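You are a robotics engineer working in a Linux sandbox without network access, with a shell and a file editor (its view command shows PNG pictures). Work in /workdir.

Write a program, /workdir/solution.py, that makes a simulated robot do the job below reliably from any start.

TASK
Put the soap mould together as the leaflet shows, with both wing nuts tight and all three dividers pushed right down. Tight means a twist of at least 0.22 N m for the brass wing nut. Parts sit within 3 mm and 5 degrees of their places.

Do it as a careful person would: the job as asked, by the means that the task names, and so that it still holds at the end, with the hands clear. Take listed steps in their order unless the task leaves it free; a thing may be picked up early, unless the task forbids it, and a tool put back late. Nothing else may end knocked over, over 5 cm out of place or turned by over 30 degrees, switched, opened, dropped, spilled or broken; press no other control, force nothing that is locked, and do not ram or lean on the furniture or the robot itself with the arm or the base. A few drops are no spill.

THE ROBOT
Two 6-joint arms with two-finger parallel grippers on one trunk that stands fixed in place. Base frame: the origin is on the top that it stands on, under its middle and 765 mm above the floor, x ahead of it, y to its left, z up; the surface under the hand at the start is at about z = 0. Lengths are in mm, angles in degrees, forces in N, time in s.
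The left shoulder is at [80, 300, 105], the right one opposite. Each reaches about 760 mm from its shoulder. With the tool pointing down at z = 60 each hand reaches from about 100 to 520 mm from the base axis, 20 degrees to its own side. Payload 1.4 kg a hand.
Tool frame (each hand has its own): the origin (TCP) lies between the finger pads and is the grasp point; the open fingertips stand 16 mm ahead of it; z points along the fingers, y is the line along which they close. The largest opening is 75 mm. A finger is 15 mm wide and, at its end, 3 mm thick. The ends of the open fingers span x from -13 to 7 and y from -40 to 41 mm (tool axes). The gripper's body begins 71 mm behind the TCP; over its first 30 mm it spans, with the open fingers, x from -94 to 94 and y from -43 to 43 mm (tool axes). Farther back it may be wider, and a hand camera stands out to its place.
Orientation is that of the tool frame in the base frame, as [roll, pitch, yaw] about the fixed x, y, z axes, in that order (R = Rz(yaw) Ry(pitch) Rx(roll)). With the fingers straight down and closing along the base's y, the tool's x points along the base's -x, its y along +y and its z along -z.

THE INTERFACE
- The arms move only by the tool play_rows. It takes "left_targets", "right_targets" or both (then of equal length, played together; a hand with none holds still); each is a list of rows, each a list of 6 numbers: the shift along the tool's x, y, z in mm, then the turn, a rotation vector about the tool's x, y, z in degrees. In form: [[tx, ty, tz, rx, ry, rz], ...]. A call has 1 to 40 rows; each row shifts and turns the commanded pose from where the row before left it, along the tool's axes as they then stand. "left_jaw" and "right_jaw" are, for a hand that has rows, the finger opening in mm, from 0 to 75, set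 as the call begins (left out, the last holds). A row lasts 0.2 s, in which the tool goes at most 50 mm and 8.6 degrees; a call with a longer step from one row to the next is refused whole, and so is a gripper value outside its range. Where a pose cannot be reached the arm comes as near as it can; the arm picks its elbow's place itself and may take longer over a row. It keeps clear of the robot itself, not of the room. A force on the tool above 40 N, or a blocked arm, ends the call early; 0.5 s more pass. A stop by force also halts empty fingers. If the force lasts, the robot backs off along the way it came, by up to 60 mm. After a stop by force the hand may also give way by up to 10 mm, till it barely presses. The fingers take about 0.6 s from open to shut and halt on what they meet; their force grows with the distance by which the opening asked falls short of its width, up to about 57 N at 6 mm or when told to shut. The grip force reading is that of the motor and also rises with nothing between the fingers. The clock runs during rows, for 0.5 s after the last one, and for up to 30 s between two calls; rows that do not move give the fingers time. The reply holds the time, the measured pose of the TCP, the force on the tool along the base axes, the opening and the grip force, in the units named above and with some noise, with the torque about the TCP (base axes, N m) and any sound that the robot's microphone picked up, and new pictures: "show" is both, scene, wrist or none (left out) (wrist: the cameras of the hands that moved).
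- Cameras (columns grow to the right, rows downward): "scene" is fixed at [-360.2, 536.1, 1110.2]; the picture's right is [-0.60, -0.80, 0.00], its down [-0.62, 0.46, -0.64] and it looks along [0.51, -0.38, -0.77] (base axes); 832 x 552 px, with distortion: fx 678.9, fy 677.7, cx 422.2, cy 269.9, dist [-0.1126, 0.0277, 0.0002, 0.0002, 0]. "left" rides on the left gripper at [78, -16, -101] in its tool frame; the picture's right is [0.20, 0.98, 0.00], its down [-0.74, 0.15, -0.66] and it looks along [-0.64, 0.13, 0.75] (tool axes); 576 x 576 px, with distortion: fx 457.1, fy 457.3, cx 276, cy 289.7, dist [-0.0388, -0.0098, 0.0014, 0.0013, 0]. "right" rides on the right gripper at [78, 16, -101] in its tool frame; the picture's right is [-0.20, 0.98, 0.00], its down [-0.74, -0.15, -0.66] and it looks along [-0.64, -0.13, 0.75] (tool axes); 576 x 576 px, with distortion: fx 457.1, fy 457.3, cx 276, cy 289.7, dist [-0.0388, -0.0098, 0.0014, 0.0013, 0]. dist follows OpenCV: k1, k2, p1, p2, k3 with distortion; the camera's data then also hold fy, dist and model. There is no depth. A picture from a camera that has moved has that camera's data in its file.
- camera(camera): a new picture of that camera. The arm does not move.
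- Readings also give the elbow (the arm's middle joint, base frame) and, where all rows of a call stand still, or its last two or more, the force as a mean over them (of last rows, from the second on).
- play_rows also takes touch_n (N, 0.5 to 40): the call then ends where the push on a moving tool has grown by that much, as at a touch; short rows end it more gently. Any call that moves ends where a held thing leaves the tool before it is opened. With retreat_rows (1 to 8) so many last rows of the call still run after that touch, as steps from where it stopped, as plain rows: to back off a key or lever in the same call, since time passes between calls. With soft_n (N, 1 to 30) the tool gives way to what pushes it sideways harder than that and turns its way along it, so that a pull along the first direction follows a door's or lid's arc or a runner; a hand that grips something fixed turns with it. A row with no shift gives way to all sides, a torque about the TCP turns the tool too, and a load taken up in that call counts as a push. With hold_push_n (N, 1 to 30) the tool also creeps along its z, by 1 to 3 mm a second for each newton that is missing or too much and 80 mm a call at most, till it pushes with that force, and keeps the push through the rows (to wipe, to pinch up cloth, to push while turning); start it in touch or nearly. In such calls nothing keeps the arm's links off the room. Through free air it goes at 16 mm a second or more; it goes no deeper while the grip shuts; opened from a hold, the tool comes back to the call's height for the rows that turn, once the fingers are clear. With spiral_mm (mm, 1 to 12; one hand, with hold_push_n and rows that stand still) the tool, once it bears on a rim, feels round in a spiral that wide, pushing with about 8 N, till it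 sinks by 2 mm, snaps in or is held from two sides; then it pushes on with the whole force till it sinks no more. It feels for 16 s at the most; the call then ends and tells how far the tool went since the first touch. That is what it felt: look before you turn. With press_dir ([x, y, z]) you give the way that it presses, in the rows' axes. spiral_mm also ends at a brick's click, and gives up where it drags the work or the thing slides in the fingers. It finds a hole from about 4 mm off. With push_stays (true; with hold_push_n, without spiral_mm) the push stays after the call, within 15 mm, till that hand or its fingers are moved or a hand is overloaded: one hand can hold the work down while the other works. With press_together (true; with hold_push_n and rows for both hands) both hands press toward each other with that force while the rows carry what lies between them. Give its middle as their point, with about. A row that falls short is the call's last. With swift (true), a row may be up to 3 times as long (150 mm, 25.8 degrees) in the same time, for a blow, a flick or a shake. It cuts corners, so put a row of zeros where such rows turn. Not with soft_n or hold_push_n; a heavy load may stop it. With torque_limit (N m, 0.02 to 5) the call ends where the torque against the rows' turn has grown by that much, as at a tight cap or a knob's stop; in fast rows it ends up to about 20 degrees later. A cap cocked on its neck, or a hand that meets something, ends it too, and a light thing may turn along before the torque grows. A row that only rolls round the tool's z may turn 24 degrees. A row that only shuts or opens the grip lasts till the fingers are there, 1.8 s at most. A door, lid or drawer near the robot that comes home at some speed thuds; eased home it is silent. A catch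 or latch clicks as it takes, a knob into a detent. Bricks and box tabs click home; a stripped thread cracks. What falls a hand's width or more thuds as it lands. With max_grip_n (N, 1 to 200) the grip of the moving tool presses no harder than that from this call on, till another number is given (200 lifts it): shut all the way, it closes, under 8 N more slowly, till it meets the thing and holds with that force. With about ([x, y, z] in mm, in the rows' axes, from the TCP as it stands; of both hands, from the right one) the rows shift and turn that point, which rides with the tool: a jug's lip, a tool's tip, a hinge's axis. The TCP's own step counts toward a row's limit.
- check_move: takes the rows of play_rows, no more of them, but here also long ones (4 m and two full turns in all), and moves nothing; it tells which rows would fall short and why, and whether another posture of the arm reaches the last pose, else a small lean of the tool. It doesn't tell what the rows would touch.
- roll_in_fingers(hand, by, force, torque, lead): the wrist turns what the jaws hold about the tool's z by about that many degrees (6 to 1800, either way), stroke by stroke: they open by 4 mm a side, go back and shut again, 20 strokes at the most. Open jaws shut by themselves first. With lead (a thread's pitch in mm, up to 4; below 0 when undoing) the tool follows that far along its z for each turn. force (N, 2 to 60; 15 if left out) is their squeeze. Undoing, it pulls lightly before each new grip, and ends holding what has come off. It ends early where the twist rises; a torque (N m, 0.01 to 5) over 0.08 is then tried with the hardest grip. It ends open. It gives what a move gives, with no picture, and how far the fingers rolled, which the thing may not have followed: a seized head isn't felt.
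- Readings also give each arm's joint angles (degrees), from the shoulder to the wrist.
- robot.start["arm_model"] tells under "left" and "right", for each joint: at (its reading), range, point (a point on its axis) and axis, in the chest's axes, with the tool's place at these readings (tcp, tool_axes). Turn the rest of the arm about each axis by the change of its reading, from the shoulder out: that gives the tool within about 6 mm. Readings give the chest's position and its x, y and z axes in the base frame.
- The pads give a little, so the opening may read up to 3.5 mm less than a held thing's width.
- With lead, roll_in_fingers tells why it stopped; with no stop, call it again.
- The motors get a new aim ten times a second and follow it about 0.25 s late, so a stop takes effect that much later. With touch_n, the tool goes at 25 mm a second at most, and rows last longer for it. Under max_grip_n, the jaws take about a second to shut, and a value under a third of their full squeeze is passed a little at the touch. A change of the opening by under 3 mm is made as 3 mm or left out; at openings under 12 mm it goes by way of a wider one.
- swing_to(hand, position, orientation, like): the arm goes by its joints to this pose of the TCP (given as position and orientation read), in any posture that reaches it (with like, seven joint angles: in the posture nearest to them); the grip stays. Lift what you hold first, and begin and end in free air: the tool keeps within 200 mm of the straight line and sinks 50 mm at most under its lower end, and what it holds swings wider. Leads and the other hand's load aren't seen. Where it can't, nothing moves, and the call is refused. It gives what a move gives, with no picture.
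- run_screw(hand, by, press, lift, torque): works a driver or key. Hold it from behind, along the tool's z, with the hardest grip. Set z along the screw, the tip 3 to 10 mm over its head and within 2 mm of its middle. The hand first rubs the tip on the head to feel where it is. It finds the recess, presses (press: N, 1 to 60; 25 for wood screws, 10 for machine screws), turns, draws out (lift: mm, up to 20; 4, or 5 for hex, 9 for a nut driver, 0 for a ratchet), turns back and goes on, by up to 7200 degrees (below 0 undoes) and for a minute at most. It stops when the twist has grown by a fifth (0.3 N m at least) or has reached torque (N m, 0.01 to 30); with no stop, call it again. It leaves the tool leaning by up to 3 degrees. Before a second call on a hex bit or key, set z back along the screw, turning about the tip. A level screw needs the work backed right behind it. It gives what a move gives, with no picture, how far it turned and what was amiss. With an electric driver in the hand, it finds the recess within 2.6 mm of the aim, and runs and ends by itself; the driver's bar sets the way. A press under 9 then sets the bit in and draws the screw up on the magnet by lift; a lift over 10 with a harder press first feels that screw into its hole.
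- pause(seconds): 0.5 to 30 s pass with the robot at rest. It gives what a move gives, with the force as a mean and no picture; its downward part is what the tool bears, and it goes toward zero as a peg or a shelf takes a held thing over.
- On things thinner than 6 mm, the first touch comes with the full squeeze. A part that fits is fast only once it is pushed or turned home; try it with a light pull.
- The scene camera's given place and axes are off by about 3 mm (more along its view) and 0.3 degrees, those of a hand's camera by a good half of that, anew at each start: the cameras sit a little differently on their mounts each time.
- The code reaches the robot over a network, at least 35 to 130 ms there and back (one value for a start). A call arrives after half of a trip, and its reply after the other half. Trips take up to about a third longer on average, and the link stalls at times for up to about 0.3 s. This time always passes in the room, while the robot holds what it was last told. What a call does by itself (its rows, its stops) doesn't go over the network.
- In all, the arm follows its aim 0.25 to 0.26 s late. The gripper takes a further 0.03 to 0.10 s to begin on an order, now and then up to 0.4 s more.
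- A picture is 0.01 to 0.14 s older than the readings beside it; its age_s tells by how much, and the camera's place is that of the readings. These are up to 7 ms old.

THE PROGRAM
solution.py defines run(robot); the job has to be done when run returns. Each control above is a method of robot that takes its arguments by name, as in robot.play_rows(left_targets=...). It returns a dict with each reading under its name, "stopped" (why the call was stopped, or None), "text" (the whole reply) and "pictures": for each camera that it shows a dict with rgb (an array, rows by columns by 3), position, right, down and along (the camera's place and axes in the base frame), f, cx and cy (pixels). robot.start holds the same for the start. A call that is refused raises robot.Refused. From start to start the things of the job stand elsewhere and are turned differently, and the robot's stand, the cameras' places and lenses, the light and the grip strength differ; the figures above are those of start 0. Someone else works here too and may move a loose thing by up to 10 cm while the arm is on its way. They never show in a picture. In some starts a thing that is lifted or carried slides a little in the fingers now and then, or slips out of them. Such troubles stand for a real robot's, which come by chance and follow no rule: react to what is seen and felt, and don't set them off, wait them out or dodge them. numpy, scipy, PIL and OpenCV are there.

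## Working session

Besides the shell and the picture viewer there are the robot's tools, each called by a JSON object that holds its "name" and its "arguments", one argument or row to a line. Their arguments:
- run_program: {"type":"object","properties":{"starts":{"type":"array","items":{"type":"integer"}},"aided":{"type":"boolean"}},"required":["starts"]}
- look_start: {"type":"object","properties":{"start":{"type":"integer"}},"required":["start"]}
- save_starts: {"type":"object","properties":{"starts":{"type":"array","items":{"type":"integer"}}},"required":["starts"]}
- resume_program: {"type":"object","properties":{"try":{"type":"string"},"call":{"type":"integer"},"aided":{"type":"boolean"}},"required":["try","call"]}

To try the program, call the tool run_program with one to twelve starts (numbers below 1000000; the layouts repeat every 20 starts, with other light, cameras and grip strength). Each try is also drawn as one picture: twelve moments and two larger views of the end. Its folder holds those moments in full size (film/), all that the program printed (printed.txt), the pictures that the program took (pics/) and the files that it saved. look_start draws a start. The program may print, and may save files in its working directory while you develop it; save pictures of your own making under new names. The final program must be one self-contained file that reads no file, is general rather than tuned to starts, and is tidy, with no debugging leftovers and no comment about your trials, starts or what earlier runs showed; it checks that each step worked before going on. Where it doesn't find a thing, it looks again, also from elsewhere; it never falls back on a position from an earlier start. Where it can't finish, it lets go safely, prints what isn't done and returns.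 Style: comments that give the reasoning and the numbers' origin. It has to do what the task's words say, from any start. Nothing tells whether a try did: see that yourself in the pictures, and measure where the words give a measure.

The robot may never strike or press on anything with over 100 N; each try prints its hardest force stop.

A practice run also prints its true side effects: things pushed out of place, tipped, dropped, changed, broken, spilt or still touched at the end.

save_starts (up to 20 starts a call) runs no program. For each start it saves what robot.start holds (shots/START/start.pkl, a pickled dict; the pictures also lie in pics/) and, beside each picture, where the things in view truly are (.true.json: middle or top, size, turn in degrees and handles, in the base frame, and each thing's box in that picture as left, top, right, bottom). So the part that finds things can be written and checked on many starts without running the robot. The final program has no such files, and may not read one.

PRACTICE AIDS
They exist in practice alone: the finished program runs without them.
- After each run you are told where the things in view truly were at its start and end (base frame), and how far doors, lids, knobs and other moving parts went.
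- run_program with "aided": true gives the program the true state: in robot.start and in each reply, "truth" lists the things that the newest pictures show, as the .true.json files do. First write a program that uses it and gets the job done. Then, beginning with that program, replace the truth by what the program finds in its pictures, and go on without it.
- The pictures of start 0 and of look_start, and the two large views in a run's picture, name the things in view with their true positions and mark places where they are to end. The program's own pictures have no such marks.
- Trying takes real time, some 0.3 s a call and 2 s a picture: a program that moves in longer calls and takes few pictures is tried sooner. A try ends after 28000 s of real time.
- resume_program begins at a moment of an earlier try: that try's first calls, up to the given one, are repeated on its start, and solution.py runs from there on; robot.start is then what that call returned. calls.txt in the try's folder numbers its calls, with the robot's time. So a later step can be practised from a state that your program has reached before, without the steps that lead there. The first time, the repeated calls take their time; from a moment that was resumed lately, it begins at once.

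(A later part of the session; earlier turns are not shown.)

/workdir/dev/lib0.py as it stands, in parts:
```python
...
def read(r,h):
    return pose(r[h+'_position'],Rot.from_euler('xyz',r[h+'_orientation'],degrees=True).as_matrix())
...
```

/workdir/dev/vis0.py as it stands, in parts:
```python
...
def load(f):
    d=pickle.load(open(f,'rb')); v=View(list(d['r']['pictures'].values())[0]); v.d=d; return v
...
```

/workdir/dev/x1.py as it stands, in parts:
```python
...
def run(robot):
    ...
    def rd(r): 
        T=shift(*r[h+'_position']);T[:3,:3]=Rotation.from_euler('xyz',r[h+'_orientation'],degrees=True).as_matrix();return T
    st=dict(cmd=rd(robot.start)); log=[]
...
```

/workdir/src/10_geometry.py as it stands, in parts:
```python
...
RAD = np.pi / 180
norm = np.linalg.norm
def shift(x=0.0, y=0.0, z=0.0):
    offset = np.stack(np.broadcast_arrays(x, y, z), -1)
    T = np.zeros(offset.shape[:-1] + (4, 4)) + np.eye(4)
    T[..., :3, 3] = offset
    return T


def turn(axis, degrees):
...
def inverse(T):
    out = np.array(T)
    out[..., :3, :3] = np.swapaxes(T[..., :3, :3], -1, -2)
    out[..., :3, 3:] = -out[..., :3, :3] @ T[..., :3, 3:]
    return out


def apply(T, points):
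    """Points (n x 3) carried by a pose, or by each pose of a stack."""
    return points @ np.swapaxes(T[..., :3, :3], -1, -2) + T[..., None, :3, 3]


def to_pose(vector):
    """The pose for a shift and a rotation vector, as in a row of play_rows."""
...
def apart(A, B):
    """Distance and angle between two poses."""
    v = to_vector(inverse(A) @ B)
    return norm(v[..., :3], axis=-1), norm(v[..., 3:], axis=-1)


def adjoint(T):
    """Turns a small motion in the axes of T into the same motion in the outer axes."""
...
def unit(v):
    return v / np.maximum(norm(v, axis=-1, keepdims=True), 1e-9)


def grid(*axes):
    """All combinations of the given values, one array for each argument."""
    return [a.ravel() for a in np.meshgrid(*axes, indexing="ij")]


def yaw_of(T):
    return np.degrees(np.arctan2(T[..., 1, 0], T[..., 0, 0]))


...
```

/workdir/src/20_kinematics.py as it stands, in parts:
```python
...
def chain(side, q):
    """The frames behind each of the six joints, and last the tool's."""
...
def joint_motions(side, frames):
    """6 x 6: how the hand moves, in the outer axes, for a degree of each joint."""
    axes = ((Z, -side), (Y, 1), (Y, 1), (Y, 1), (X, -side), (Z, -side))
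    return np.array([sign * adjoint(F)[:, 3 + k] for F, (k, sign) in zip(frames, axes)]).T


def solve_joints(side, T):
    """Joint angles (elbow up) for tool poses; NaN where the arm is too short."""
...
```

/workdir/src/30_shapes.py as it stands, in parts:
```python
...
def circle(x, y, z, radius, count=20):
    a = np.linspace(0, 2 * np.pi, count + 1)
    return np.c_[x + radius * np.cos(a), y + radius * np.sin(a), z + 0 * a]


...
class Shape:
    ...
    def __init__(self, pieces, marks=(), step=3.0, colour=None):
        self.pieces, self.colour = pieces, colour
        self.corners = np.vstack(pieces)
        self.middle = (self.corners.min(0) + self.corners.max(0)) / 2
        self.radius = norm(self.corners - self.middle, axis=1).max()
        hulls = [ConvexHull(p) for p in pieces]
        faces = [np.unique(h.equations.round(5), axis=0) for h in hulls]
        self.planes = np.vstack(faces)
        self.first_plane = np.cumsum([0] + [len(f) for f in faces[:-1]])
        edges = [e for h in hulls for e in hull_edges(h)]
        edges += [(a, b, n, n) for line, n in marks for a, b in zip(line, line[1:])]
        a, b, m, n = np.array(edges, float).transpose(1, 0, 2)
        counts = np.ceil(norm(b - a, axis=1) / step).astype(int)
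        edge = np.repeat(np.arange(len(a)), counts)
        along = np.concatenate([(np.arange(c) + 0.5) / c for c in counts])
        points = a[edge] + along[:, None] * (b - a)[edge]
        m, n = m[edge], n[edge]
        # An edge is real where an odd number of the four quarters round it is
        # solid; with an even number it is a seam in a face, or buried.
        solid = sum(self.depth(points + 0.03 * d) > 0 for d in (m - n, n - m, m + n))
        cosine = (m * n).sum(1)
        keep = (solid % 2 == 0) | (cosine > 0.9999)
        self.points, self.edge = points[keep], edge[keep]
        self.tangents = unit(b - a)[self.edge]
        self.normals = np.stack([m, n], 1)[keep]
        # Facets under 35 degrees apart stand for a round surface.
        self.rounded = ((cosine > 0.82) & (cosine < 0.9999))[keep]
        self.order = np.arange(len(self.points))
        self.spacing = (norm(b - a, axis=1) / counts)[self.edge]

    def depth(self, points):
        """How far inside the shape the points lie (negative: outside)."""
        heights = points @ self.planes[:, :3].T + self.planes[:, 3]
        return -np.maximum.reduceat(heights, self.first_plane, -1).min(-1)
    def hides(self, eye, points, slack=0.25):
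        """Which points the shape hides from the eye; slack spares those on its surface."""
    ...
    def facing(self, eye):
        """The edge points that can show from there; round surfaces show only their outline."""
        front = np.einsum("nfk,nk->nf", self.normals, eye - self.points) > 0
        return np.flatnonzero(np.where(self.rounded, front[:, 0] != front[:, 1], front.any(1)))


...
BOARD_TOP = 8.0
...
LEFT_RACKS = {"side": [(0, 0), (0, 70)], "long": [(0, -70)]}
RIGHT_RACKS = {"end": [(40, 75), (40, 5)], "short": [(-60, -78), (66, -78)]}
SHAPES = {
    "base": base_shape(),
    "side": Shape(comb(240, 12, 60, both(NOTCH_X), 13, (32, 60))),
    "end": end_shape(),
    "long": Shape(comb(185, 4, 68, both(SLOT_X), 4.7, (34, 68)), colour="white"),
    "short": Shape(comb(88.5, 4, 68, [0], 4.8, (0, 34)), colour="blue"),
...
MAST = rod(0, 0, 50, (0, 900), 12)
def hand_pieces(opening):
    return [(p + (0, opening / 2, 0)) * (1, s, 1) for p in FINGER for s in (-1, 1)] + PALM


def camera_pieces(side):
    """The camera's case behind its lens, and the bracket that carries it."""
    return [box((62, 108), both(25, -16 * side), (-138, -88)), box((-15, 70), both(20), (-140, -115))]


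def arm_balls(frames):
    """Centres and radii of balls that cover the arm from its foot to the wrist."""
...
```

View /workdir/v/a.png

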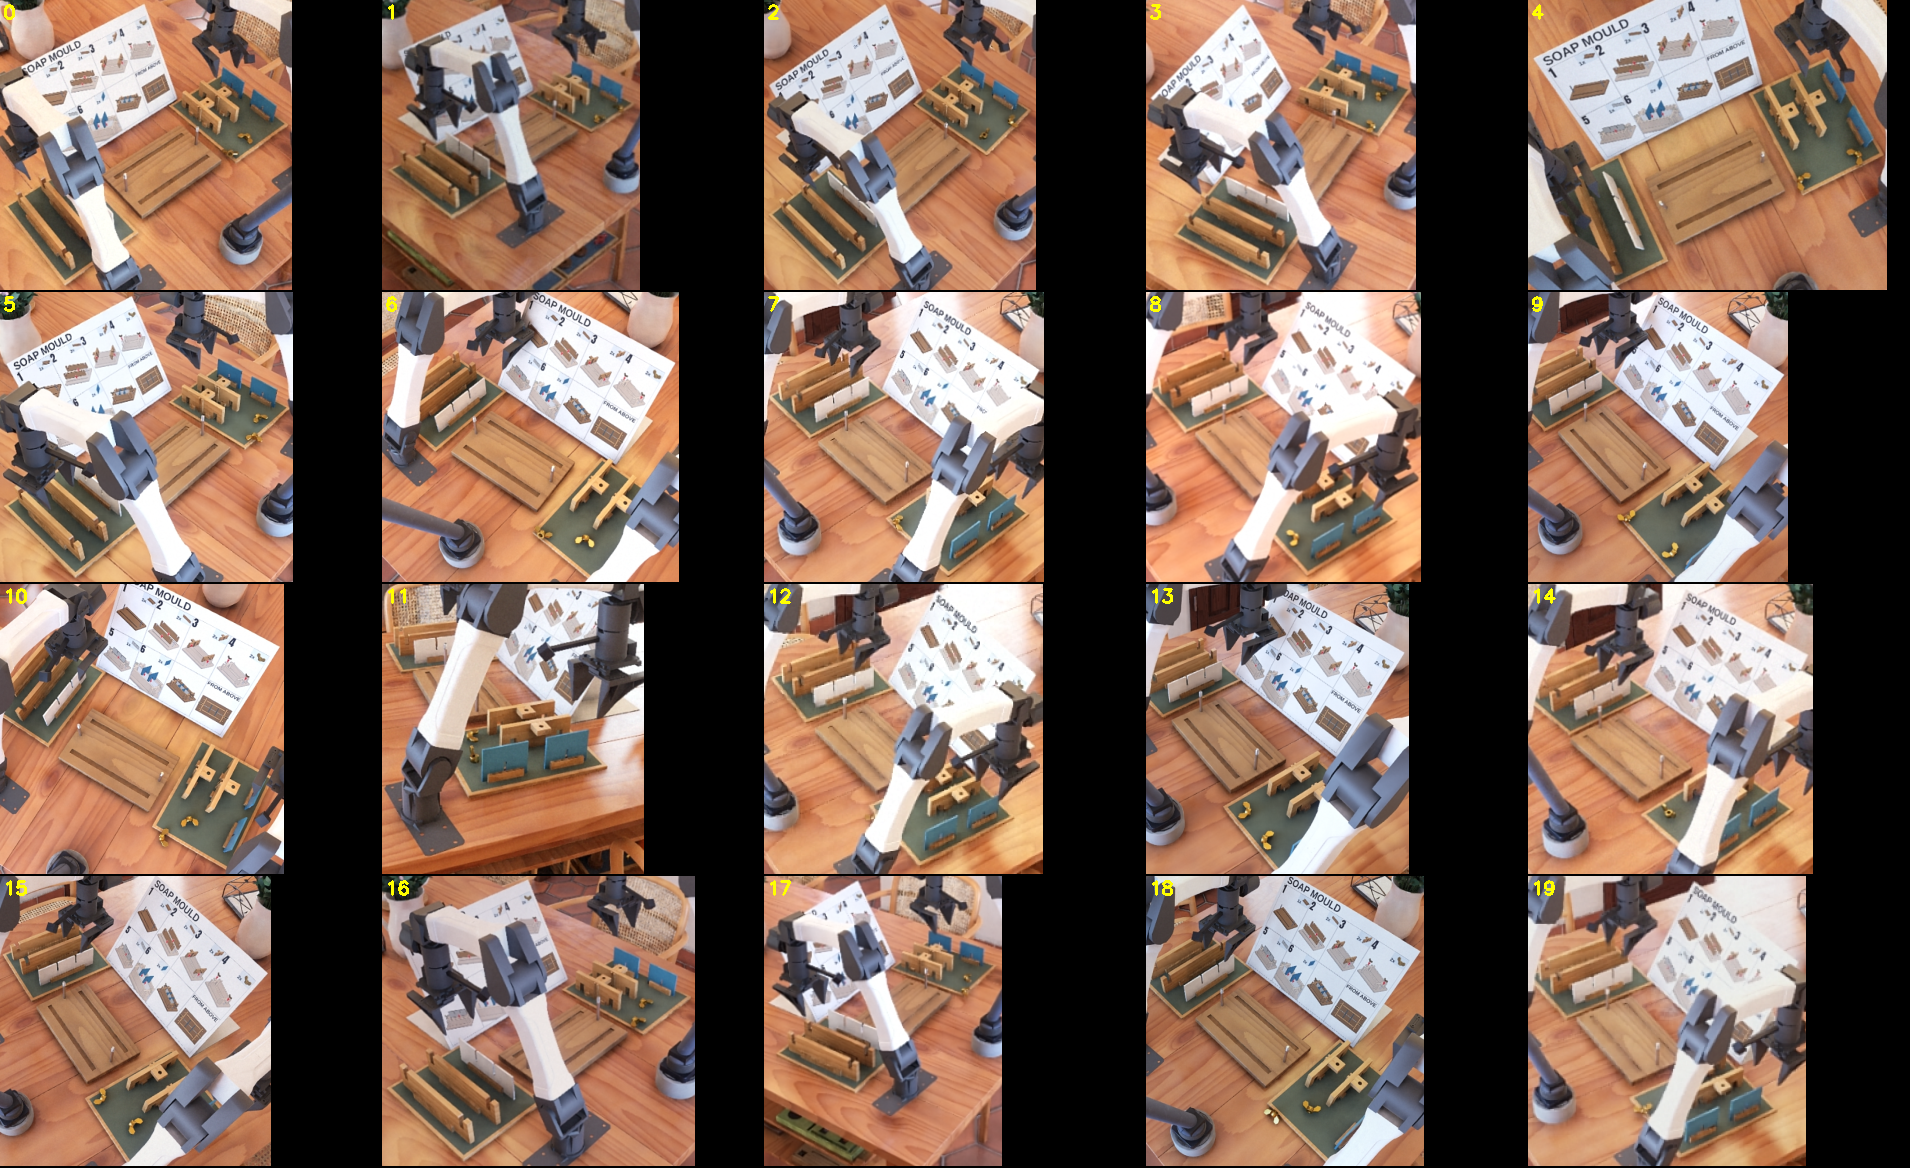

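```bash
cd /workdir && cat > src/40_vision.py <<'EOF'

# ----------------------------------------------------------------------------
# Pictures
# ----------------------------------------------------------------------------

BINS = 12                       # edge directions told apart, 15 degrees each


def camera_pose(picture):
    T = shift(*picture["position"])
    axes = np.array([picture[k] for k in ("right", "down", "along")]).T
    T[:3, :3] = Rotation.from_matrix(axes).as_matrix()
    return T


def bin_of(tangents):
    """The direction bin of the normal to these directions in a picture."""
    return np.rint(np.arctan2(tangents[..., 0], -tangents[..., 1]) * BINS / np.pi).astype(int) % BINS


class Lens:
    """A camera without its distortion, and what the robot hides from it."""

    def __init__(self, picture, scale=1.0):
        self.size = np.rint(np.array(picture["rgb"].shape[1::-1]) * scale).astype(int)
        self.focal = np.array([picture["f"], picture.get("fy", picture["f"])]) * scale
        self.centre = (np.array([picture["cx"], picture["cy"]]) + 0.5) * scale - 0.5
        self.blocked = np.full(self.size[::-1], np.inf, np.float32)

    def project(self, points):
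        return points[..., :2] / np.maximum(points[..., 2:], 1.0) * self.focal + self.centre

    def cells(self, pixels):
        u, v = np.moveaxis(np.clip(pixels + 0.5, 0, self.size - 1).astype(int), -1, 0)
        return v, u

    def block(self, pieces, balls=()):
        """Marks what lies behind these pieces and balls (camera axes) as hidden, and the rim too."""
        shapes = [(p[:, 2].mean(), cv2.convexHull(self.project(p).clip(-3000, 3000).astype(np.int32)))
                  for p in pieces if p[:, 2].max() > 15 and p[:, 2].min() > -25]
        for centre, radius in balls:
            if centre[2] > radius + 20:
                ring = circle(*centre, radius * norm(centre) / centre[2], 12)
                shapes.append((centre[2], self.project(ring).clip(-3000, 3000).astype(np.int32)))
        self.blocked[:] = np.inf
        for depth, outline in sorted(shapes, key=lambda s: -s[0]):
            cv2.fillConvexPoly(self.blocked, outline, max(float(depth) - 25, 0.0))
        self.blocked[[0, -1]] = self.blocked[:, [0, -1]] = 0
        self.blocked = cv2.erode(self.blocked, np.ones((9, 9), np.uint8))

    def shows(self, pixels, depths):
        return (depths > 20) & (depths < self.blocked[self.cells(pixels)])


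class View(Lens):
    """A picture with its edges, arranged to give the nearest one of any direction at once."""

    def __init__(self, picture, camera, scale=1.0):
        super().__init__(picture, scale)
        self.picture, self.camera = picture, camera
        K = np.array([[picture["f"], 0, picture["cx"]], [0, picture.get("fy", picture["f"]), picture["cy"]], [0, 0, 1]])
        rgb = cv2.undistort(np.ascontiguousarray(picture["rgb"]), K, np.array(picture.get("dist", np.zeros(5)), float))
        self.rgb = cv2.resize(rgb, tuple(map(int, self.size)), interpolation=cv2.INTER_AREA)
        self.smooth = cv2.GaussianBlur(self.rgb.astype(np.float32), (0, 0), 0.8)
        self.find_edges()

    def find_edges(self):
        gx, gy = (cv2.Sobel(self.smooth, cv2.CV_32F, i, 1 - i) / 8 for i in (1, 0))
        xx, xy, yy = ((a * b).sum(2) for a, b in ((gx, gx), (gx, gy), (gy, gy)))
        angle = 0.5 * np.arctan2(cv2.GaussianBlur(2 * xy, (0, 0), 1.2), cv2.GaussianBlur(xx - yy, (0, 0), 1.2))
        c, s = np.cos(angle), np.sin(angle)
        slope = np.sqrt(np.maximum(xx * c * c + 2 * xy * c * s + yy * s * s, 0))
        v, u = np.indices(slope.shape, np.float32)
        before, after = (cv2.remap(slope, u + k * c, v + k * s, cv2.INTER_LINEAR) for k in (-1, 1))
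        # The flattest quarter of the picture tells how grainy this camera is.
        floor = max(2.0, 2.5 * np.percentile(slope, 25))
        ridge = (slope > floor) & (slope >= before) & (slope > after)
        peak, before, after = slope[ridge], before[ridge], after[ridge]
        fine = 0.5 * (after - before) / (2 * peak - before - after)
        # Entry 0 stands for "no edge at all".
        self.edges = np.vstack([[-1e4, -1e4], np.c_[u[ridge] + fine * c[ridge], v[ridge] + fine * s[ridge]]]).astype(np.float32)
        self.strength = np.r_[0, peak ** 2 / (peak ** 2 + (2 * floor) ** 2)].astype(np.float32)
        rows, columns = np.nonzero(ridge)
        self.nearest = np.zeros((BINS,) + slope.shape, np.int32)
        for k in range(BINS):
            chosen = np.flatnonzero(np.abs(np.sin(angle[ridge] - k * np.pi / BINS)) < np.sin(15 * RAD))
            if len(chosen):
                free = np.ones(slope.shape, np.uint8)
                free[rows[chosen], columns[chosen]] = 0
                labels = cv2.distanceTransformWithLabels(free, cv2.DIST_L2, 3, labelType=cv2.DIST_LABEL_PIXEL)[1]
                self.nearest[k] = chosen[labels - 1] + 1

    def match(self, pixels, bins):
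        """For each pixel the way to the nearest edge of its direction, and that edge's strength."""
        found = self.nearest[(bins,) + self.cells(pixels)]
        return self.edges[found] - pixels, self.strength[found]

    def coloured(self, name):
        """1 where the picture has a material's colour. The hue ranges leave room for a colour cast."""
        hue, saturation, value = np.moveaxis(cv2.cvtColor(self.smooth / 255, cv2.COLOR_RGB2HSV), -1, 0)
        return {"felt": (hue > 52) & (hue < 175) & (saturation > 0.06),
                "blue": (hue > 175) & (hue < 220) & (saturation > 0.33),
                "white": (saturation < 0.25) & (value > 0.5),
                "brass": (hue > 34) & (hue < 60) & (saturation > 0.55)}[name].astype(np.float32)


# ----------------------------------------------------------------------------
# The estimate. The arms' readings are off by degrees and the fits are tight to
# half a millimetre, so everything is measured from pictures: one Kalman filter
# holds small corrections to a tree of frames (arms, cameras, things), and each
# picture corrects all of them by the edges that it shows.
# ----------------------------------------------------------------------------

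class Estimate:
    SIZE = 176

    def __init__(self):
        self.mean = np.zeros(self.SIZE)
        self.spread = np.zeros((self.SIZE, self.SIZE))      # the covariance
        self.used = 0

    def allot(self, count):
        self.used += count
        return slice(self.used - count, self.used)

    def forget(self, slots, keep=0.0):
        self.mean[slots] *= keep
        self.spread[slots] *= keep
        self.spread[:, slots] *= keep


def sigmas(across, up, tilt, yaw):
    return np.array([across, across, up, tilt, tilt, yaw], float)


class Frame:
    """A pose: that of the parent frame, then a given one, then an estimated correction."""

    def __init__(self, estimate, parent=None, local=None, sigma=(0,) * 6):
        self.estimate, self.slots = estimate, estimate.allot(6)
        self.place(parent, shift() if local is None else local, sigma)

    def place(self, parent, local, sigma, pivot=None):
        self.parent, self.local = parent, local
        self.estimate.forget(self.slots)
        self.loosen(sigma, pivot)

    def loosen(self, sigma, pivot=None):
        """Adds doubt, given about a frame in the parent (else in the parent's axes, about this origin)."""
        A = adjoint(inverse(self.local) @ (shift(*self.local[:3, 3]) if pivot is None else pivot)) * sigma
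        self.estimate.spread[self.slots, self.slots] += A @ A.T

    def relative(self):
        return self.local @ to_pose(self.estimate.mean[self.slots])

    def pose(self):
        return self.parent.pose() @ self.relative() if self.parent else self.relative()

    def motion(self):
        """6 x SIZE: how this frame moves, in the outer axes, with each entry of the estimate."""
        M = self.parent.motion() if self.parent else np.zeros((6, Estimate.SIZE))
        M[:, self.slots] += adjoint(self.pose())
        return M

    def rides_on(self, other):
        return self is other or (self.parent is not None and self.parent.rides_on(other))


class Joints(Frame):
    """An arm's hand, from its joint readings plus each joint's offset, scale error and sag."""

    def __init__(self, estimate, side):
        self.estimate, self.side, self.q = estimate, side, None
        self.parent = Frame(estimate, sigma=sigmas(3, 3, 0.5, 0.5))
        self.slots = estimate.allot(18)
        # The brief gives 2 to 6 degrees at the hand; fixed offsets make most of that.
        estimate.spread[self.slots, self.slots] = np.diag([2.2 ** 2] * 6 + [0.8 ** 2] * 12)

    @staticmethod
    def terms(q):
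        """6 x 18 for each posture: what each entry of the estimate adds to each joint."""
        T = np.zeros(q.shape + (18,))
        six = np.arange(6)
        T[..., six, six] = 1
        T[..., six, six + 6] = (q - (30, 10, 90, 80, 90, 0)) / 90
        # Each link's weight bends the joints before it, by the sine of its lean.
        leans = np.sin((np.cumsum(q[..., 1:4], -1) - (0, 14, 0)) * RAD)
        T[..., [1, 1, 2, 1, 2, 3], six + 12] = leans[..., [0, 1, 1, 2, 2, 2]]
        return T

    def true(self, q):
        return q + self.terms(q) @ self.estimate.mean[self.slots]

    def relative(self):
        return chain(self.side, self.true(self.q))[-1]

    def motion(self):
        M = self.parent.motion()
        turns = joint_motions(self.side, chain(self.side, self.true(self.q)))
        M[:, self.slots] += adjoint(self.parent.pose()) @ turns @ self.terms(self.q)
        return M


class Body(Frame):
    def __init__(self, estimate, kind, shape=None):
        super().__init__(estimate)
        self.kind, self.shape = kind, shape or SHAPES[kind]
        self.known = False      # whether its pose is known well enough to look for its edges
        self.done = False       # whether it is in its place in the mould

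    def middle(self):
        return apply(self.pose(), self.shape.middle[None])[0]


class Contour:
    """The edge points of some bodies that a camera should see, about 4 pixels apart."""

    def __init__(self, lens, camera, bodies, screens):
        eye = camera[:3, 3]
        screens = [(b.shape, inverse(b.pose()), b.middle() - eye) for b in screens]
        parts = [(np.zeros((0, 3)), np.zeros((0, 2)), np.zeros(0), np.zeros(0, int), np.zeros(0, int))]
        for number, body in enumerate(bodies):
            shape, T = body.shape, inverse(camera) @ body.pose()
            i = shape.facing(inverse(T)[:3, 3])
            points = apply(T, shape.points[i])
            pixels = lens.project(points)
            tangents = lens.project(apply(T, shape.points[i] + shape.tangents[i])) - pixels
            stride = np.rint(4 / np.maximum(norm(tangents, axis=1) * shape.spacing[i], 0.1)).clip(1)
            keep = np.flatnonzero(lens.shows(pixels, points[:, 2]) & (i % stride == 0))
            for other, back, way in screens:
                rays = points[keep] @ camera[:3, :3].T
                near = np.flatnonzero(norm(np.cross(unit(rays), way), axis=1) < other.radius)
                if len(near):
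                    hidden = other.hides(apply(back, eye[None])[0], apply(back, eye + rays[near]))
                    keep = np.delete(keep, near[hidden])
            # Points on one edge share their errors, so a long edge counts less than its length.
            edges = shape.edge[i[keep]]
            weights = np.bincount(edges)[edges] ** -0.5
            parts.append((points[keep], unit(tangents[keep]), weights, np.full(len(keep), number), i[keep]))
        self.points, tangents, self.weights, self.owner, self.index = map(np.concatenate, zip(*parts))
        self.pixels, self.depths = lens.project(self.points), self.points[:, 2]
        self.normals, self.bins = tangents[:, ::-1] * (-1, 1), bin_of(tangents)

    def rates(self, lens, camera, bodies):
        """n x 2 x SIZE: how the points' pixels move with each entry of the estimate."""
        x, y, z = self.points.T
        o = np.zeros_like(z)
        along = np.array([[1 / z, o, -x / z ** 2], [o, 1 / z, -y / z ** 2]]).transpose(2, 0, 1) * lens.focal[:, None]
        rates = np.concatenate([along, np.cross(self.points[:, None], along) * RAD], 2)
        out = np.zeros((len(z), 2, Estimate.SIZE))
        into_camera, own = adjoint(inverse(camera.pose())), camera.motion()
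        for number in np.unique(self.owner):
            mine = self.owner == number
            out[mine] = rates[mine] @ (into_camera @ (bodies[number].motion() - own))
        return out


SHARP = 1.2         # pixels: how far a right model's edges lie from the picture's
CHANCE = 0.25       # how well a wrong pose matches on average, on this grainy table


def agreement(gaps, strength, width=SHARP):
    return strength * np.exp(-0.5 * (gaps ** 2).sum(-1) / width ** 2)


class Fit:
    """Fits the estimate to one picture. It works in z, the change counted in standard deviations."""

    def __init__(self, estimate, view, bodies, screens, spread=None):
        self.estimate, self.view, self.bodies, self.screens = estimate, view, list(bodies), screens
        values, vectors = np.linalg.eigh(estimate.spread if spread is None else spread)
        self.root = (vectors * np.sqrt(values.clip(0)))[:, values > 1e-9]
        self.prior, self.z = estimate.mean.copy(), np.zeros(self.root.shape[1])
        self.random = np.random.default_rng(0)
        self.move(0)

    def move(self, step):
        self.z = self.z + step
        self.estimate.mean = self.prior + self.root @ self.z
        self.contour = c = Contour(self.view, self.view.camera.pose(), self.bodies, self.screens)
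        self.rates = c.rates(self.view, self.view.camera, self.bodies) @ self.root

    def equations(self, chosen, step, width=SHARP):
        """The normal equations for a further step, from the prior and the chosen points."""
        c, rates = self.contour, self.rates[chosen]
        gaps, strength = self.view.match(c.pixels[chosen] + rates @ step, c.bins[chosen])
        weights = c.weights[chosen] * strength / width ** 2 / (1 + 0.5 * (gaps ** 2).sum(1) / width ** 2) ** 2
        across = np.einsum("nik,ni->nk", rates, c.normals[chosen])
        return (np.eye(len(step)) + across.T @ (across * weights[:, None]),
                across.T @ (weights * (gaps * c.normals[chosen]).sum(1)) - self.z - step)

    def polish(self, widths=(2.0, 1.5, SHARP, SHARP, SHARP)):
        step = np.zeros_like(self.z)
        for width in widths:
            step = step + np.linalg.solve(*self.equations(slice(None), step, width))
        self.move(step)

    def search(self, group, count=3000):
        """Finds the best fit for a group of bodies, among those that the other bodies allow.

        Parallel edges give many false local fits, so it draws many guesses,
        lets the best ones settle, and then does the same round the winner.
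        """
        c = self.contour
        mine = np.isin(c.owner, [self.bodies.index(b) for b in group if b in self.bodies])
        if mine.sum() < 8:
            return
        H, g = self.equations(~mine, np.zeros_like(self.z))
        centre, root = np.linalg.solve(H, g), np.linalg.inv(np.linalg.cholesky(H)).T
        i = self.random.permutation(np.flatnonzero(mine))[:320]
        weights = c.weights[i] * mine.sum() / len(i)
        rates = self.rates[i] @ root
        _, sizes, ways = np.linalg.svd(np.einsum("nik,ni->nk", rates, c.normals[i]), full_matrices=False)
        sizes = sizes / np.sqrt(len(i))
        if sizes[0] < 0.5:
            return
        ways = ways[:min(12, (sizes > 0.15).sum())].T
        rates = (rates @ ways).astype(np.float32)
        across = np.einsum("nik,ni->nk", rates, c.normals[i])
        # Guesses are counted from the present fit, which lies at `now` in the prior.
        now = -ways.T @ np.linalg.solve(root, centre)

        def evaluate(guesses, width):
            pixels = c.pixels[i].astype(np.float32) + np.tensordot((guesses - now).astype(np.float32), rates, (1, 2))
            gaps, strength = self.view.match(pixels, c.bins[i])
            shown = self.view.shows(pixels, c.depths[i]) * weights
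            scores = (shown * (agreement(gaps, strength, width) - CHANCE)).sum(1) - 0.5 * (guesses ** 2).sum(1)
            return scores, gaps, shown * strength

        def settle(guesses, widths):
            for width in widths:
                _, gaps, w = evaluate(guesses, width)
                w = w / width ** 2 / (1 + 0.5 * (gaps ** 2).sum(-1) / width ** 2) ** 2
                H = (w[:, None] * across.T) @ across + np.eye(len(now))
                g = (w * (gaps * c.normals[i]).sum(-1)) @ across - guesses
                guesses = guesses + np.linalg.solve(H, g[..., None])[..., 0]
            return guesses[np.argsort(-evaluate(guesses, 1.5)[0])]

        best = now[None]
        for reach in (1.3, 0.4, 0.15):
            width = np.clip(0.25 * reach * sizes[0], 1.5, 4.0)
            draws = int(np.clip(40 * reach * sizes[0] ** 1.5, 60, count))
            around = best[self.random.integers(len(best), size=draws)] * (reach < 1)
            # Some guesses differ in a few directions only: that is how a fit slides along its edges.
            varied = self.random.random((draws, len(now))) < (1 if reach > 1 else 0.4)
            guesses = around + np.where(varied, reach, 0.02) * self.random.standard_normal(varied.shape)
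            guesses = guesses[np.argsort(-evaluate(guesses, width)[0])[:max(24, draws // 25)]]
            best = settle(np.vstack([best, guesses]), (width, width, 0.7 * width + 0.45, 2.0, 1.5, 1.5))[:6]
        self.move(root @ ways @ (best[0] - now))

    def verdict(self):
        """For each body: the weight of its edges in view, and the share that the picture bears out."""
        c = self.contour
        found = agreement(*self.view.match(c.pixels, c.bins), 1.5)
        shown, met = (np.bincount(c.owner, w, len(self.bodies)) for w in (c.weights, c.weights * found))
        return {b: (s, m / max(s, 1e-9)) for b, s, m in zip(self.bodies, shown, met)}

    def score(self):
        return sum(shown * (share - CHANCE) for shown, share in self.verdict().values()) - 0.5 * self.z @ self.z

    def commit(self):
        H, _ = self.equations(slice(None), np.zeros_like(self.z))
        self.estimate.spread = self.root @ np.linalg.solve(H, self.root.T)

    def undo(self):
        self.estimate.mean = self.prior

EOF
sed -i '/self.order = np.arange/d' src/30_shapes.py
cat > src/50_world.py <<'EOF'

class Limb:
    """Where an arm and its camera truly are, as far as the estimate knows."""

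    def __init__(self, estimate, name, start):
        self.estimate, self.name, self.side = estimate, name, 1 if name == "left" else -1
        self.joints = Joints(estimate, self.side)
        self.hand = Frame(estimate, self.joints, sigma=sigmas(0.7, 0.7, 1.0, 1.0))
        self.tool = Frame(estimate, self.hand, sigma=self.UNEXPLAINED)
        self.note(start)
        picture = start["pictures"][name]
        self.lens = Lens(picture)
        self.camera = Frame(estimate, self.tool, inverse(self.read) @ camera_pose(picture), sigmas(1.7, 1.7, 0.25, 0.25))
        self.q_seen = self.joints.q
        self.load = None

    # What the joints' terms leave unexplained; it changes smoothly with the posture.
    UNEXPLAINED = sigmas(0.8, 0.8, 0.25, 0.25)

    def note(self, reply):
        """Takes in the readings of a reply."""
        self.read = shift(*reply[self.name + "_position"])
        self.read[:3, :3] = Rotation.from_euler("xyz", reply[self.name + "_orientation"], degrees=True).as_matrix()
        q = solve_joints(self.side, self.read)
        self.joints.q = q if np.isfinite(q).all() else np.delete(reply[self.name + "_joint angles"], 2)
        self.opening = reply[self.name + "_opening"]
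        self.force = np.array(reply.get(self.name + "_mean force", reply[self.name + "_force"]))
        self.torque = np.array(reply[self.name + "_wrist_torque"])

    def age(self):
        """Lets go of the unexplained part, the more the farther the joints went since the last picture."""
        keep = 0.98 * np.exp(-0.5 * (norm(self.joints.q - self.q_seen) / 40) ** 2)
        self.estimate.forget(self.tool.slots, keep)
        self.tool.loosen(self.UNEXPLAINED * np.sqrt(1 - keep ** 2))
        self.q_seen = self.joints.q

    def frames(self, q):
        """The true frames of the links, and last the tool's, at these readings."""
        stand = self.joints.parent.pose()
        frames = [stand @ F for F in chain(self.side, self.joints.true(np.asarray(q)))]
        return frames[:-1] + [frames[-1] @ self.hand.relative() @ self.tool.relative()]

    def solve(self, T):
        """The joint readings at which the tool truly is at T."""
        wanted = inverse(self.joints.parent.pose()) @ T @ inverse(self.hand.relative() @ self.tool.relative())
        q = true = solve_joints(self.side, wanted)
        for _ in range(3):
            q = true - (self.joints.true(q) - q)
        return q


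def robot_outline(limb, other, camera, tool=None, opening=None):
    """The pieces and balls of both arms, in the axes of a camera (limb's own, or the scene's)."""
    back = inverse(camera)
    pieces, balls = [apply(back, MAST)], []
    for arm in (limb, other):
        mine = arm is limb and tool is not None
        T = back @ (tool if mine else arm.tool.pose())
        pieces += [apply(T, p) for p in hand_pieces(opening if mine else arm.opening)]
        if not mine:
            pieces += [apply(T, p) for p in camera_pieces(arm.side)]
            centres, radii = arm_balls(arm.frames(arm.joints.q))
            balls += zip(apply(back, centres), radii)
    return pieces, balls


class World:
    """The robot and the things of the job, kept up to date from pictures."""

    ENOUGH = 8.0        # weight of edges in view, about three long ones, below which a body isn't judged
    FITS = 0.38         # share of matching edges: between a right fit's and a wrong one's

    def __init__(self, start):
        self.estimate = e = Estimate()
        self.limbs = {name: Limb(e, name, start) for name in ("left", "right")}
        # The brief's 3 mm and 0.3 degrees.
        self.overview = Frame(e, None, camera_pose(start["pictures"]["scene"]), sigmas(3, 4, 0.3, 0.3))
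        self.bodies = [Body(e, kind) for kind in ("base", "left board", "right board", "leaflet", "side", "side",
                                                  "end", "end", "long", "short", "short", "nut", "nut")]
        self.base, self.left_board, self.right_board, self.leaflet = self.bodies[:4]
        for board, racks in ((self.left_board, LEFT_RACKS), (self.right_board, RIGHT_RACKS)):
            for kind, places in racks.items():
                for part, (x, y) in zip(self.of(kind), places):
                    part.place(board, shift(x, y, BOARD_TOP), (3, 0.3, 0.1, 0.7, 0.1, 0.3))

    def of(self, kind):
        return [b for b in self.bodies if b.kind == kind]

    def known(self):
        return [b for b in self.bodies if b.known]

    def view(self, name, picture, scale=1.0):
        limb = self.limbs.get(name)
        view = View(picture, limb.camera if limb else self.overview, scale)
        if limb:
            other = self.limbs["right" if name == "left" else "left"]
            view.block(*robot_outline(limb, other, view.camera.pose(), limb.tool.pose(), limb.opening))
        else:
            view.block(*robot_outline(*self.limbs.values(), view.camera.pose()))
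        return view

    def see(self, view, watch=()):
        """Corrects the estimate by a picture, and returns the verdict on each body.

        The watched bodies are searched for one by one. A body that doesn't fit has no say.
        """
        for limb in self.limbs.values():
            limb.age()
        for body in self.known():
            body.loosen(sigmas(0.05, 0.03, 0.01, 0.02))     # so that no fit is ever final
        fit = Fit(self.estimate, view, [b for b in self.known() if b is not self.leaflet], self.known())
        fit.search(fit.bodies)
        fit.search(fit.bodies, 600)
        for body in watch:
            fit.search([body], 1200)
        fit.polish()
        verdict = fit.verdict()
        fit.bodies = [b for b, (shown, share) in verdict.items() if share >= self.FITS and shown > 2]
        if sum(verdict[b][0] for b in fit.bodies) < self.ENOUGH:
            fit.undo()
            return {b: (shown, min(share, CHANCE)) for b, (shown, share) in verdict.items()}
        fit.move(0)
        fit.polish((SHARP,) * 3)
        fit.commit()
        return verdict

    def locate(self, view, body, turns, places, sigma, tries=10):
        """Looks for a body, with what rides on it, at all these turns and places, and puts it at the best.

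        turns is a stack of poses, which are shifted to the places (n x 3). Returns its verdict.
        """
        group = [b for b in self.bodies if b.rides_on(body) and (b.known or not body.known or b is body)]
        screens = self.known() + [b for b in group if not b.known]
        camera = view.camera.pose()
        back = inverse(camera)
        seen = apply(back, places)
        inside = view.shows(view.project(seen), seen[:, 2] - 1e3 * (body.shape.radius > 50))
        middle = places[inside].mean(0) if inside.any() else places.mean(0)
        anywhere = Lens(view.picture)
        anywhere.focal, anywhere.shows = view.focal, lambda pixels, depths: depths > 20
        colour = view.coloured(body.shape.colour) if body.shape.colour else None
        moves = ((places - middle) @ camera[:3, :3]).astype(np.float32)[:, None]
        scores = []
        for T in turns:
            body.place(None, shift(*middle) @ T, np.zeros(6))
            c = Contour(anywhere, camera, group, group)
            i = np.arange(len(c.points))[::len(c.points) // 110 + 1]
            points = c.points[i].astype(np.float32) + moves
            pixels = view.project(points)
            found = agreement(*view.match(pixels, c.bins[i]), 2.0) - 0.35
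            score = (view.shows(pixels, points[..., 2]) * found) @ c.weights[i] / max(c.weights[i].sum(), 1e-9)
            if colour is not None:
                score += 0.5 * self.colour_share(view, colour, apply(back @ body.pose(), body.shape.core) + moves)
            scores.append(score)
        poses = shift(*places.T) @ turns[:, None]
        poses, scores = poses.reshape(-1, 4, 4), np.ravel(scores)
        order = np.argsort(-scores)[:2000]
        poses, best = poses[order], (-np.inf, None, None)
        for _ in range(tries):
            if not len(poses):
                break
            body.place(None, poses[0], sigma)
            own = np.zeros_like(self.estimate.spread)
            own[body.slots, body.slots] = self.estimate.spread[body.slots, body.slots]
            fit = Fit(self.estimate, view, group, screens, own)
            fit.search(group, 300)
            fit.polish()
            score = fit.score()
            if colour is not None:
                weight = sum(shown for shown, _ in fit.verdict().values())
                score += 0.5 * weight * self.colour_share(view, colour, apply(back @ body.pose(), body.shape.core))
            best = max(best, (score, body.pose(), fit.verdict()[body]), key=lambda b: b[0])
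            corners = body.shape.corners[::5]
            poses = poses[norm(apply(poses, corners) - apply(poses[0], corners), axis=-1).max(1) > 1.5 * sigma[0]]
        body.place(None, best[1], sigma)
        return best[2] + (best[0],)

    @staticmethod
    def colour_share(view, colour, points):
        """From -0.5 to 0.5: whether these points (camera axes) have the colour. Hidden ones count 0."""
        pixels = view.project(points)
        return (view.shows(pixels, points[..., 2]) * (colour[view.cells(pixels)] - 0.5)).mean(-1)

EOF
python3 - <<'EOF'
import re
p='/workdir/src/30_shapes.py';s=open(p).read()
s=s.replace('''        self.spacing = (norm(b - a, axis=1) / counts)[self.edge]
''','''        self.spacing = (norm(b - a, axis=1) / counts)[self.edge]
        # Points spread through its inside, at which a picture should have its colour.
        spots = np.random.default_rng(0).uniform(self.corners.min(0), self.corners.max(0), (3000, 3))
        self.core = spots[self.depth(spots) > 0.5][:60]
''')
open(p,'w').write(s)
EOF
cat > dev/env.py <<'EOF'
import sys,pickle,json,glob,time,os
for _f in sorted(glob.glob('/workdir/src/[1-8]*.py')): exec(compile(open(_f).read(),_f,'exec'))
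np.set_printoptions(precision=2,suppress=True,linewidth=200)
def overlay(w,view,z=1.,bodies=None,mask=True):
    im=view.rgb[...,::-1].copy()
    if mask:
        m=np.isfinite(view.blocked).astype(np.uint8); im[(m-cv2.erode(m,np.ones((3,3))))>0]=(255,255,0)
    im=cv2.resize(im,None,fx=z,fy=z,interpolation=cv2.INTER_CUBIC)
    c=Contour(view,view.camera.pose(),bodies or w.known(),w.known()); a=agreement(*view.match(c.pixels,c.bins),1.5)
    for u,k in zip((c.pixels+.5)*z-.5,a): cv2.circle(im,tuple(np.round(u*16).astype(int)),13,(255,0,255) if k<.4 else (0,255,0),-1,cv2.LINE_AA,4)
    return im
def sheet(ims,cols,out='/workdir/v/a.png',scale=1):
    H=max(i.shape[0] for i in ims);W=max(i.shape[1] for i in ims)
    ims=[cv2.copyMakeBorder(i,0,H-i.shape[0],0,W-i.shape[1],cv2.BORDER_CONSTANT) for i in ims]
    while len(ims)%cols: ims.append(np.zeros_like(ims[0]))
    im=np.vstack([np.hstack(ims[i:i+cols]) for i in range(0,len(ims),cols)])
    cv2.imwrite(out,cv2.resize(im,None,fx=scale,fy=scale,interpolation=cv2.INTER_AREA) if scale!=1 else im)
NAMES={'base':'soap mould base','left board':'left soap mould parts board','right board':'right soap mould parts board','leaflet':'soap mould leaflet','side':'soap mould side','end':'soap mould end','long':'long soap divider','short':'short soap divider','nut':'brass wing nut'}
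def truth(s): return json.load(open(f'/workdir/shots/{s%20}/pics/000_scene.true.json'))['things']
EOF
cat > dev/t_scene.py <<'EOF'
exec(open('/workdir/dev/env.py').read())
def initial(w,start):
    view=w.view('scene',start['pictures']['scene']); out=[]
    for body,xs,ys,yaw in ((w.right_board,(200,440),(-380,-80),0),(w.left_board,(200,480),(180,480),0),(w.base,(200,380),(-100,220),90),(w.leaflet,(470,680),(-120,240),90)):
        x,y=grid(np.arange(*xs,7.),np.arange(*ys,7.))
        r=w.locate(view,body,turn(Z,yaw+np.arange(-20,21,4.)),np.c_[x,y,0*x],sigmas(6,.3,.05,2.5),tries=5)
        for b in w.bodies:
            if b.rides_on(body): b.known=True
        out.append((body,r))
    return view,out
if __name__=='__main__':
  ims=[]
  for s in map(int,sys.argv[1:]):
    start=pickle.load(open(f'/workdir/shots/{s}/start.pkl','rb'));w=World(start);t=time.time()
    view,out=initial(w,start);print(s,'%.1fs'%(time.time()-t),end=' ')
    for body,r in out:
        tr=[t for t in truth(s) if t['name']==NAMES[body.kind]][0];T=body.pose()
        print('|',body.kind[:5],(T[:2,3]-tr['centre'][:2]).round(0),round((yaw_of(T)-tr['yaw']+45)%90-45),'%.0f %.2f %.0f'%r,end=' ')
    print(); ims.append(overlay(w,view))
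  sheet(ims[:4],2)
EOF
export OPENBLAS_NUM_THREADS=1; python3 dev/t_scene.py 0 1 11 8
```

```text
0 6.5s | right [ 3. -2.] 0 62 0.48 27 | left  [ 2. -1.] 0 69 0.60 42 | base [ 3. -1.] 0 95 0.71 44 | leafl [ 59. -11.] 0 40 0.54 17 
1 5.4s | right [-128.  -36.] 12 31 0.29 6 | left  [12. -6.] 1 71 0.51 16 | base [16. -9.] 0 49 0.58 16 | leafl [-47.  -0.] 21 29 0.56 9 
11 3.1s | right [-3. -0.] 0 77 0.62 35 | left  [-3. -4.] -1 32 0.58 33 | base [-1.  5.] -1 28 0.55 8 | leafl [-2. -2.] 0 16 0.51 5 
8 3.0s | right [ 37. 126.] 15 38 0.24 -1 | left  [-7. -5.] 0 68 0.49 7 | base [-3. -3.] 1 56 0.62 20 | leafl [-9. 20.] -17 32 0.40 10 
```

View /workdir/v/a.png

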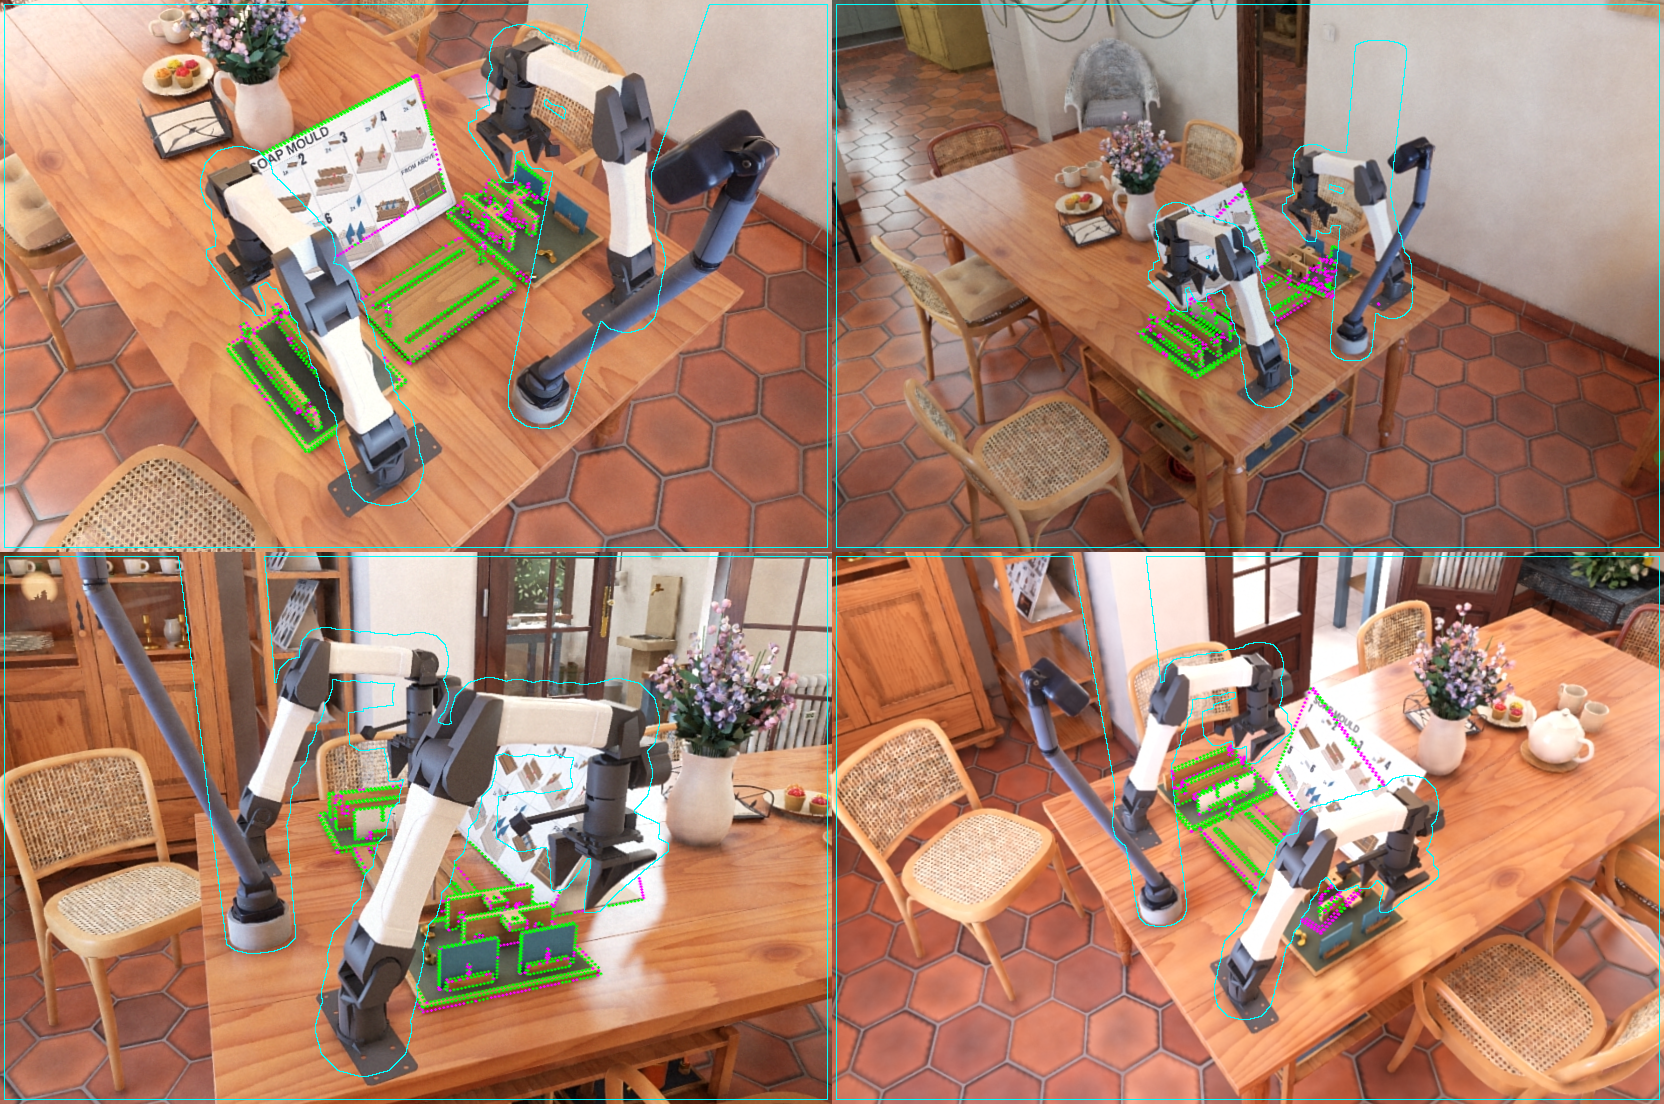

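```bash
cd /workdir && cat > dev/t2.py <<'EOF'
exec(open('/workdir/dev/env.py').read())
def ray(s,uv):
    p=pickle.load(open(f'/workdir/shots/{s}/start.pkl','rb'))['pictures']['scene'];l=Lens(p);T=camera_pose(p)
    return T[:3,3],T[:3,:3]@np.r_[(np.array(uv)-l.centre)/l.focal,1]
for s,uvs in((0,[(543,378),(708,262),(755,150),(665,175)]),(8,[(1160-832,885-552),(1050-832,750-552),(1035-832,675-552),(1080-832,700-552)]),(11,[(257,895-552),(97,590-552)])):
    for uv in uvs:
        o,d=ray(s,uv);print(s,(o-d*o[1]/d[1]).round())
t=[t for t in truth(0) if 'leaflet' in t['name']][0];L=shift(*t['centre'][:2])@turn(Z,t['yaw']+180)
for uv,z in(((415,75),265),((457,202),0),((248,161),265)):
    o,d=ray(0,uv);print(apply(inverse(L),(o+d*(z-o[2])/d[2])[None]))
for s in range(20):
    b=[t for t in truth(s) if 'base' in t['name']][0];l=[t for t in truth(s) if 'leaflet' in t['name']][0]
    print(s,np.subtract(l['centre'],b['centre'])[:2],l['yaw'],b['yaw'],end=' | ')
EOF
python3 dev/t2.py
```

```text
0 [ 4.  0. 73.]
0 [-163.    0.  546.]
0 [-156.    0.  698.]
0 [-80.   0. 612.]
8 [ 2.  0. 78.]
8 [-162.    0.  542.]
8 [-154.    0.  693.]
8 [-91.   0. 624.]
11 [-0.  0. 71.]
11 [-159.    0.  540.]
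[[-220.97  -60.78  265.  ]]
[[-219.22   88.01    0.  ]]
[[192.06 -55.61 265.  ]]
0 [270.  13.] -86.0 -87.0 | 1 [275.  -9.] -90.0 -90.0 | 2 [270.   1.] -89.0 -90.0 | 3 [283.   2.] -88.0 -90.0 | 4 [269. -21.] -93.0 -94.0 | 5 [297. -54.] -98.0 -98.0 | 6 [261.   7.] -87.0 -83.0 | 7 [288. -23.] -94.0 -93.0 | 8 [280.  17.] -84.0 -85.0 | 9 [270. -13.] -92.0 -93.0 | 10 [300.  19.] -87.0 -85.0 | 11 [268. -39.] -97.0 -98.0 | 12 [277. -16.] -93.0 -89.0 | 13 [290.  20.] -86.0 -89.0 | 14 [310. -29.] -93.0 -94.0 | 15 [289. -36.] -96.0 -95.0 | 16 [289. -10.] -89.0 -90.0 | 17 [272.  20.] -83.0 -84.0 | 18 [268. -32.] -96.0 -97.0 | 19 [275. -28.] -93.0 -95.0 | 
```

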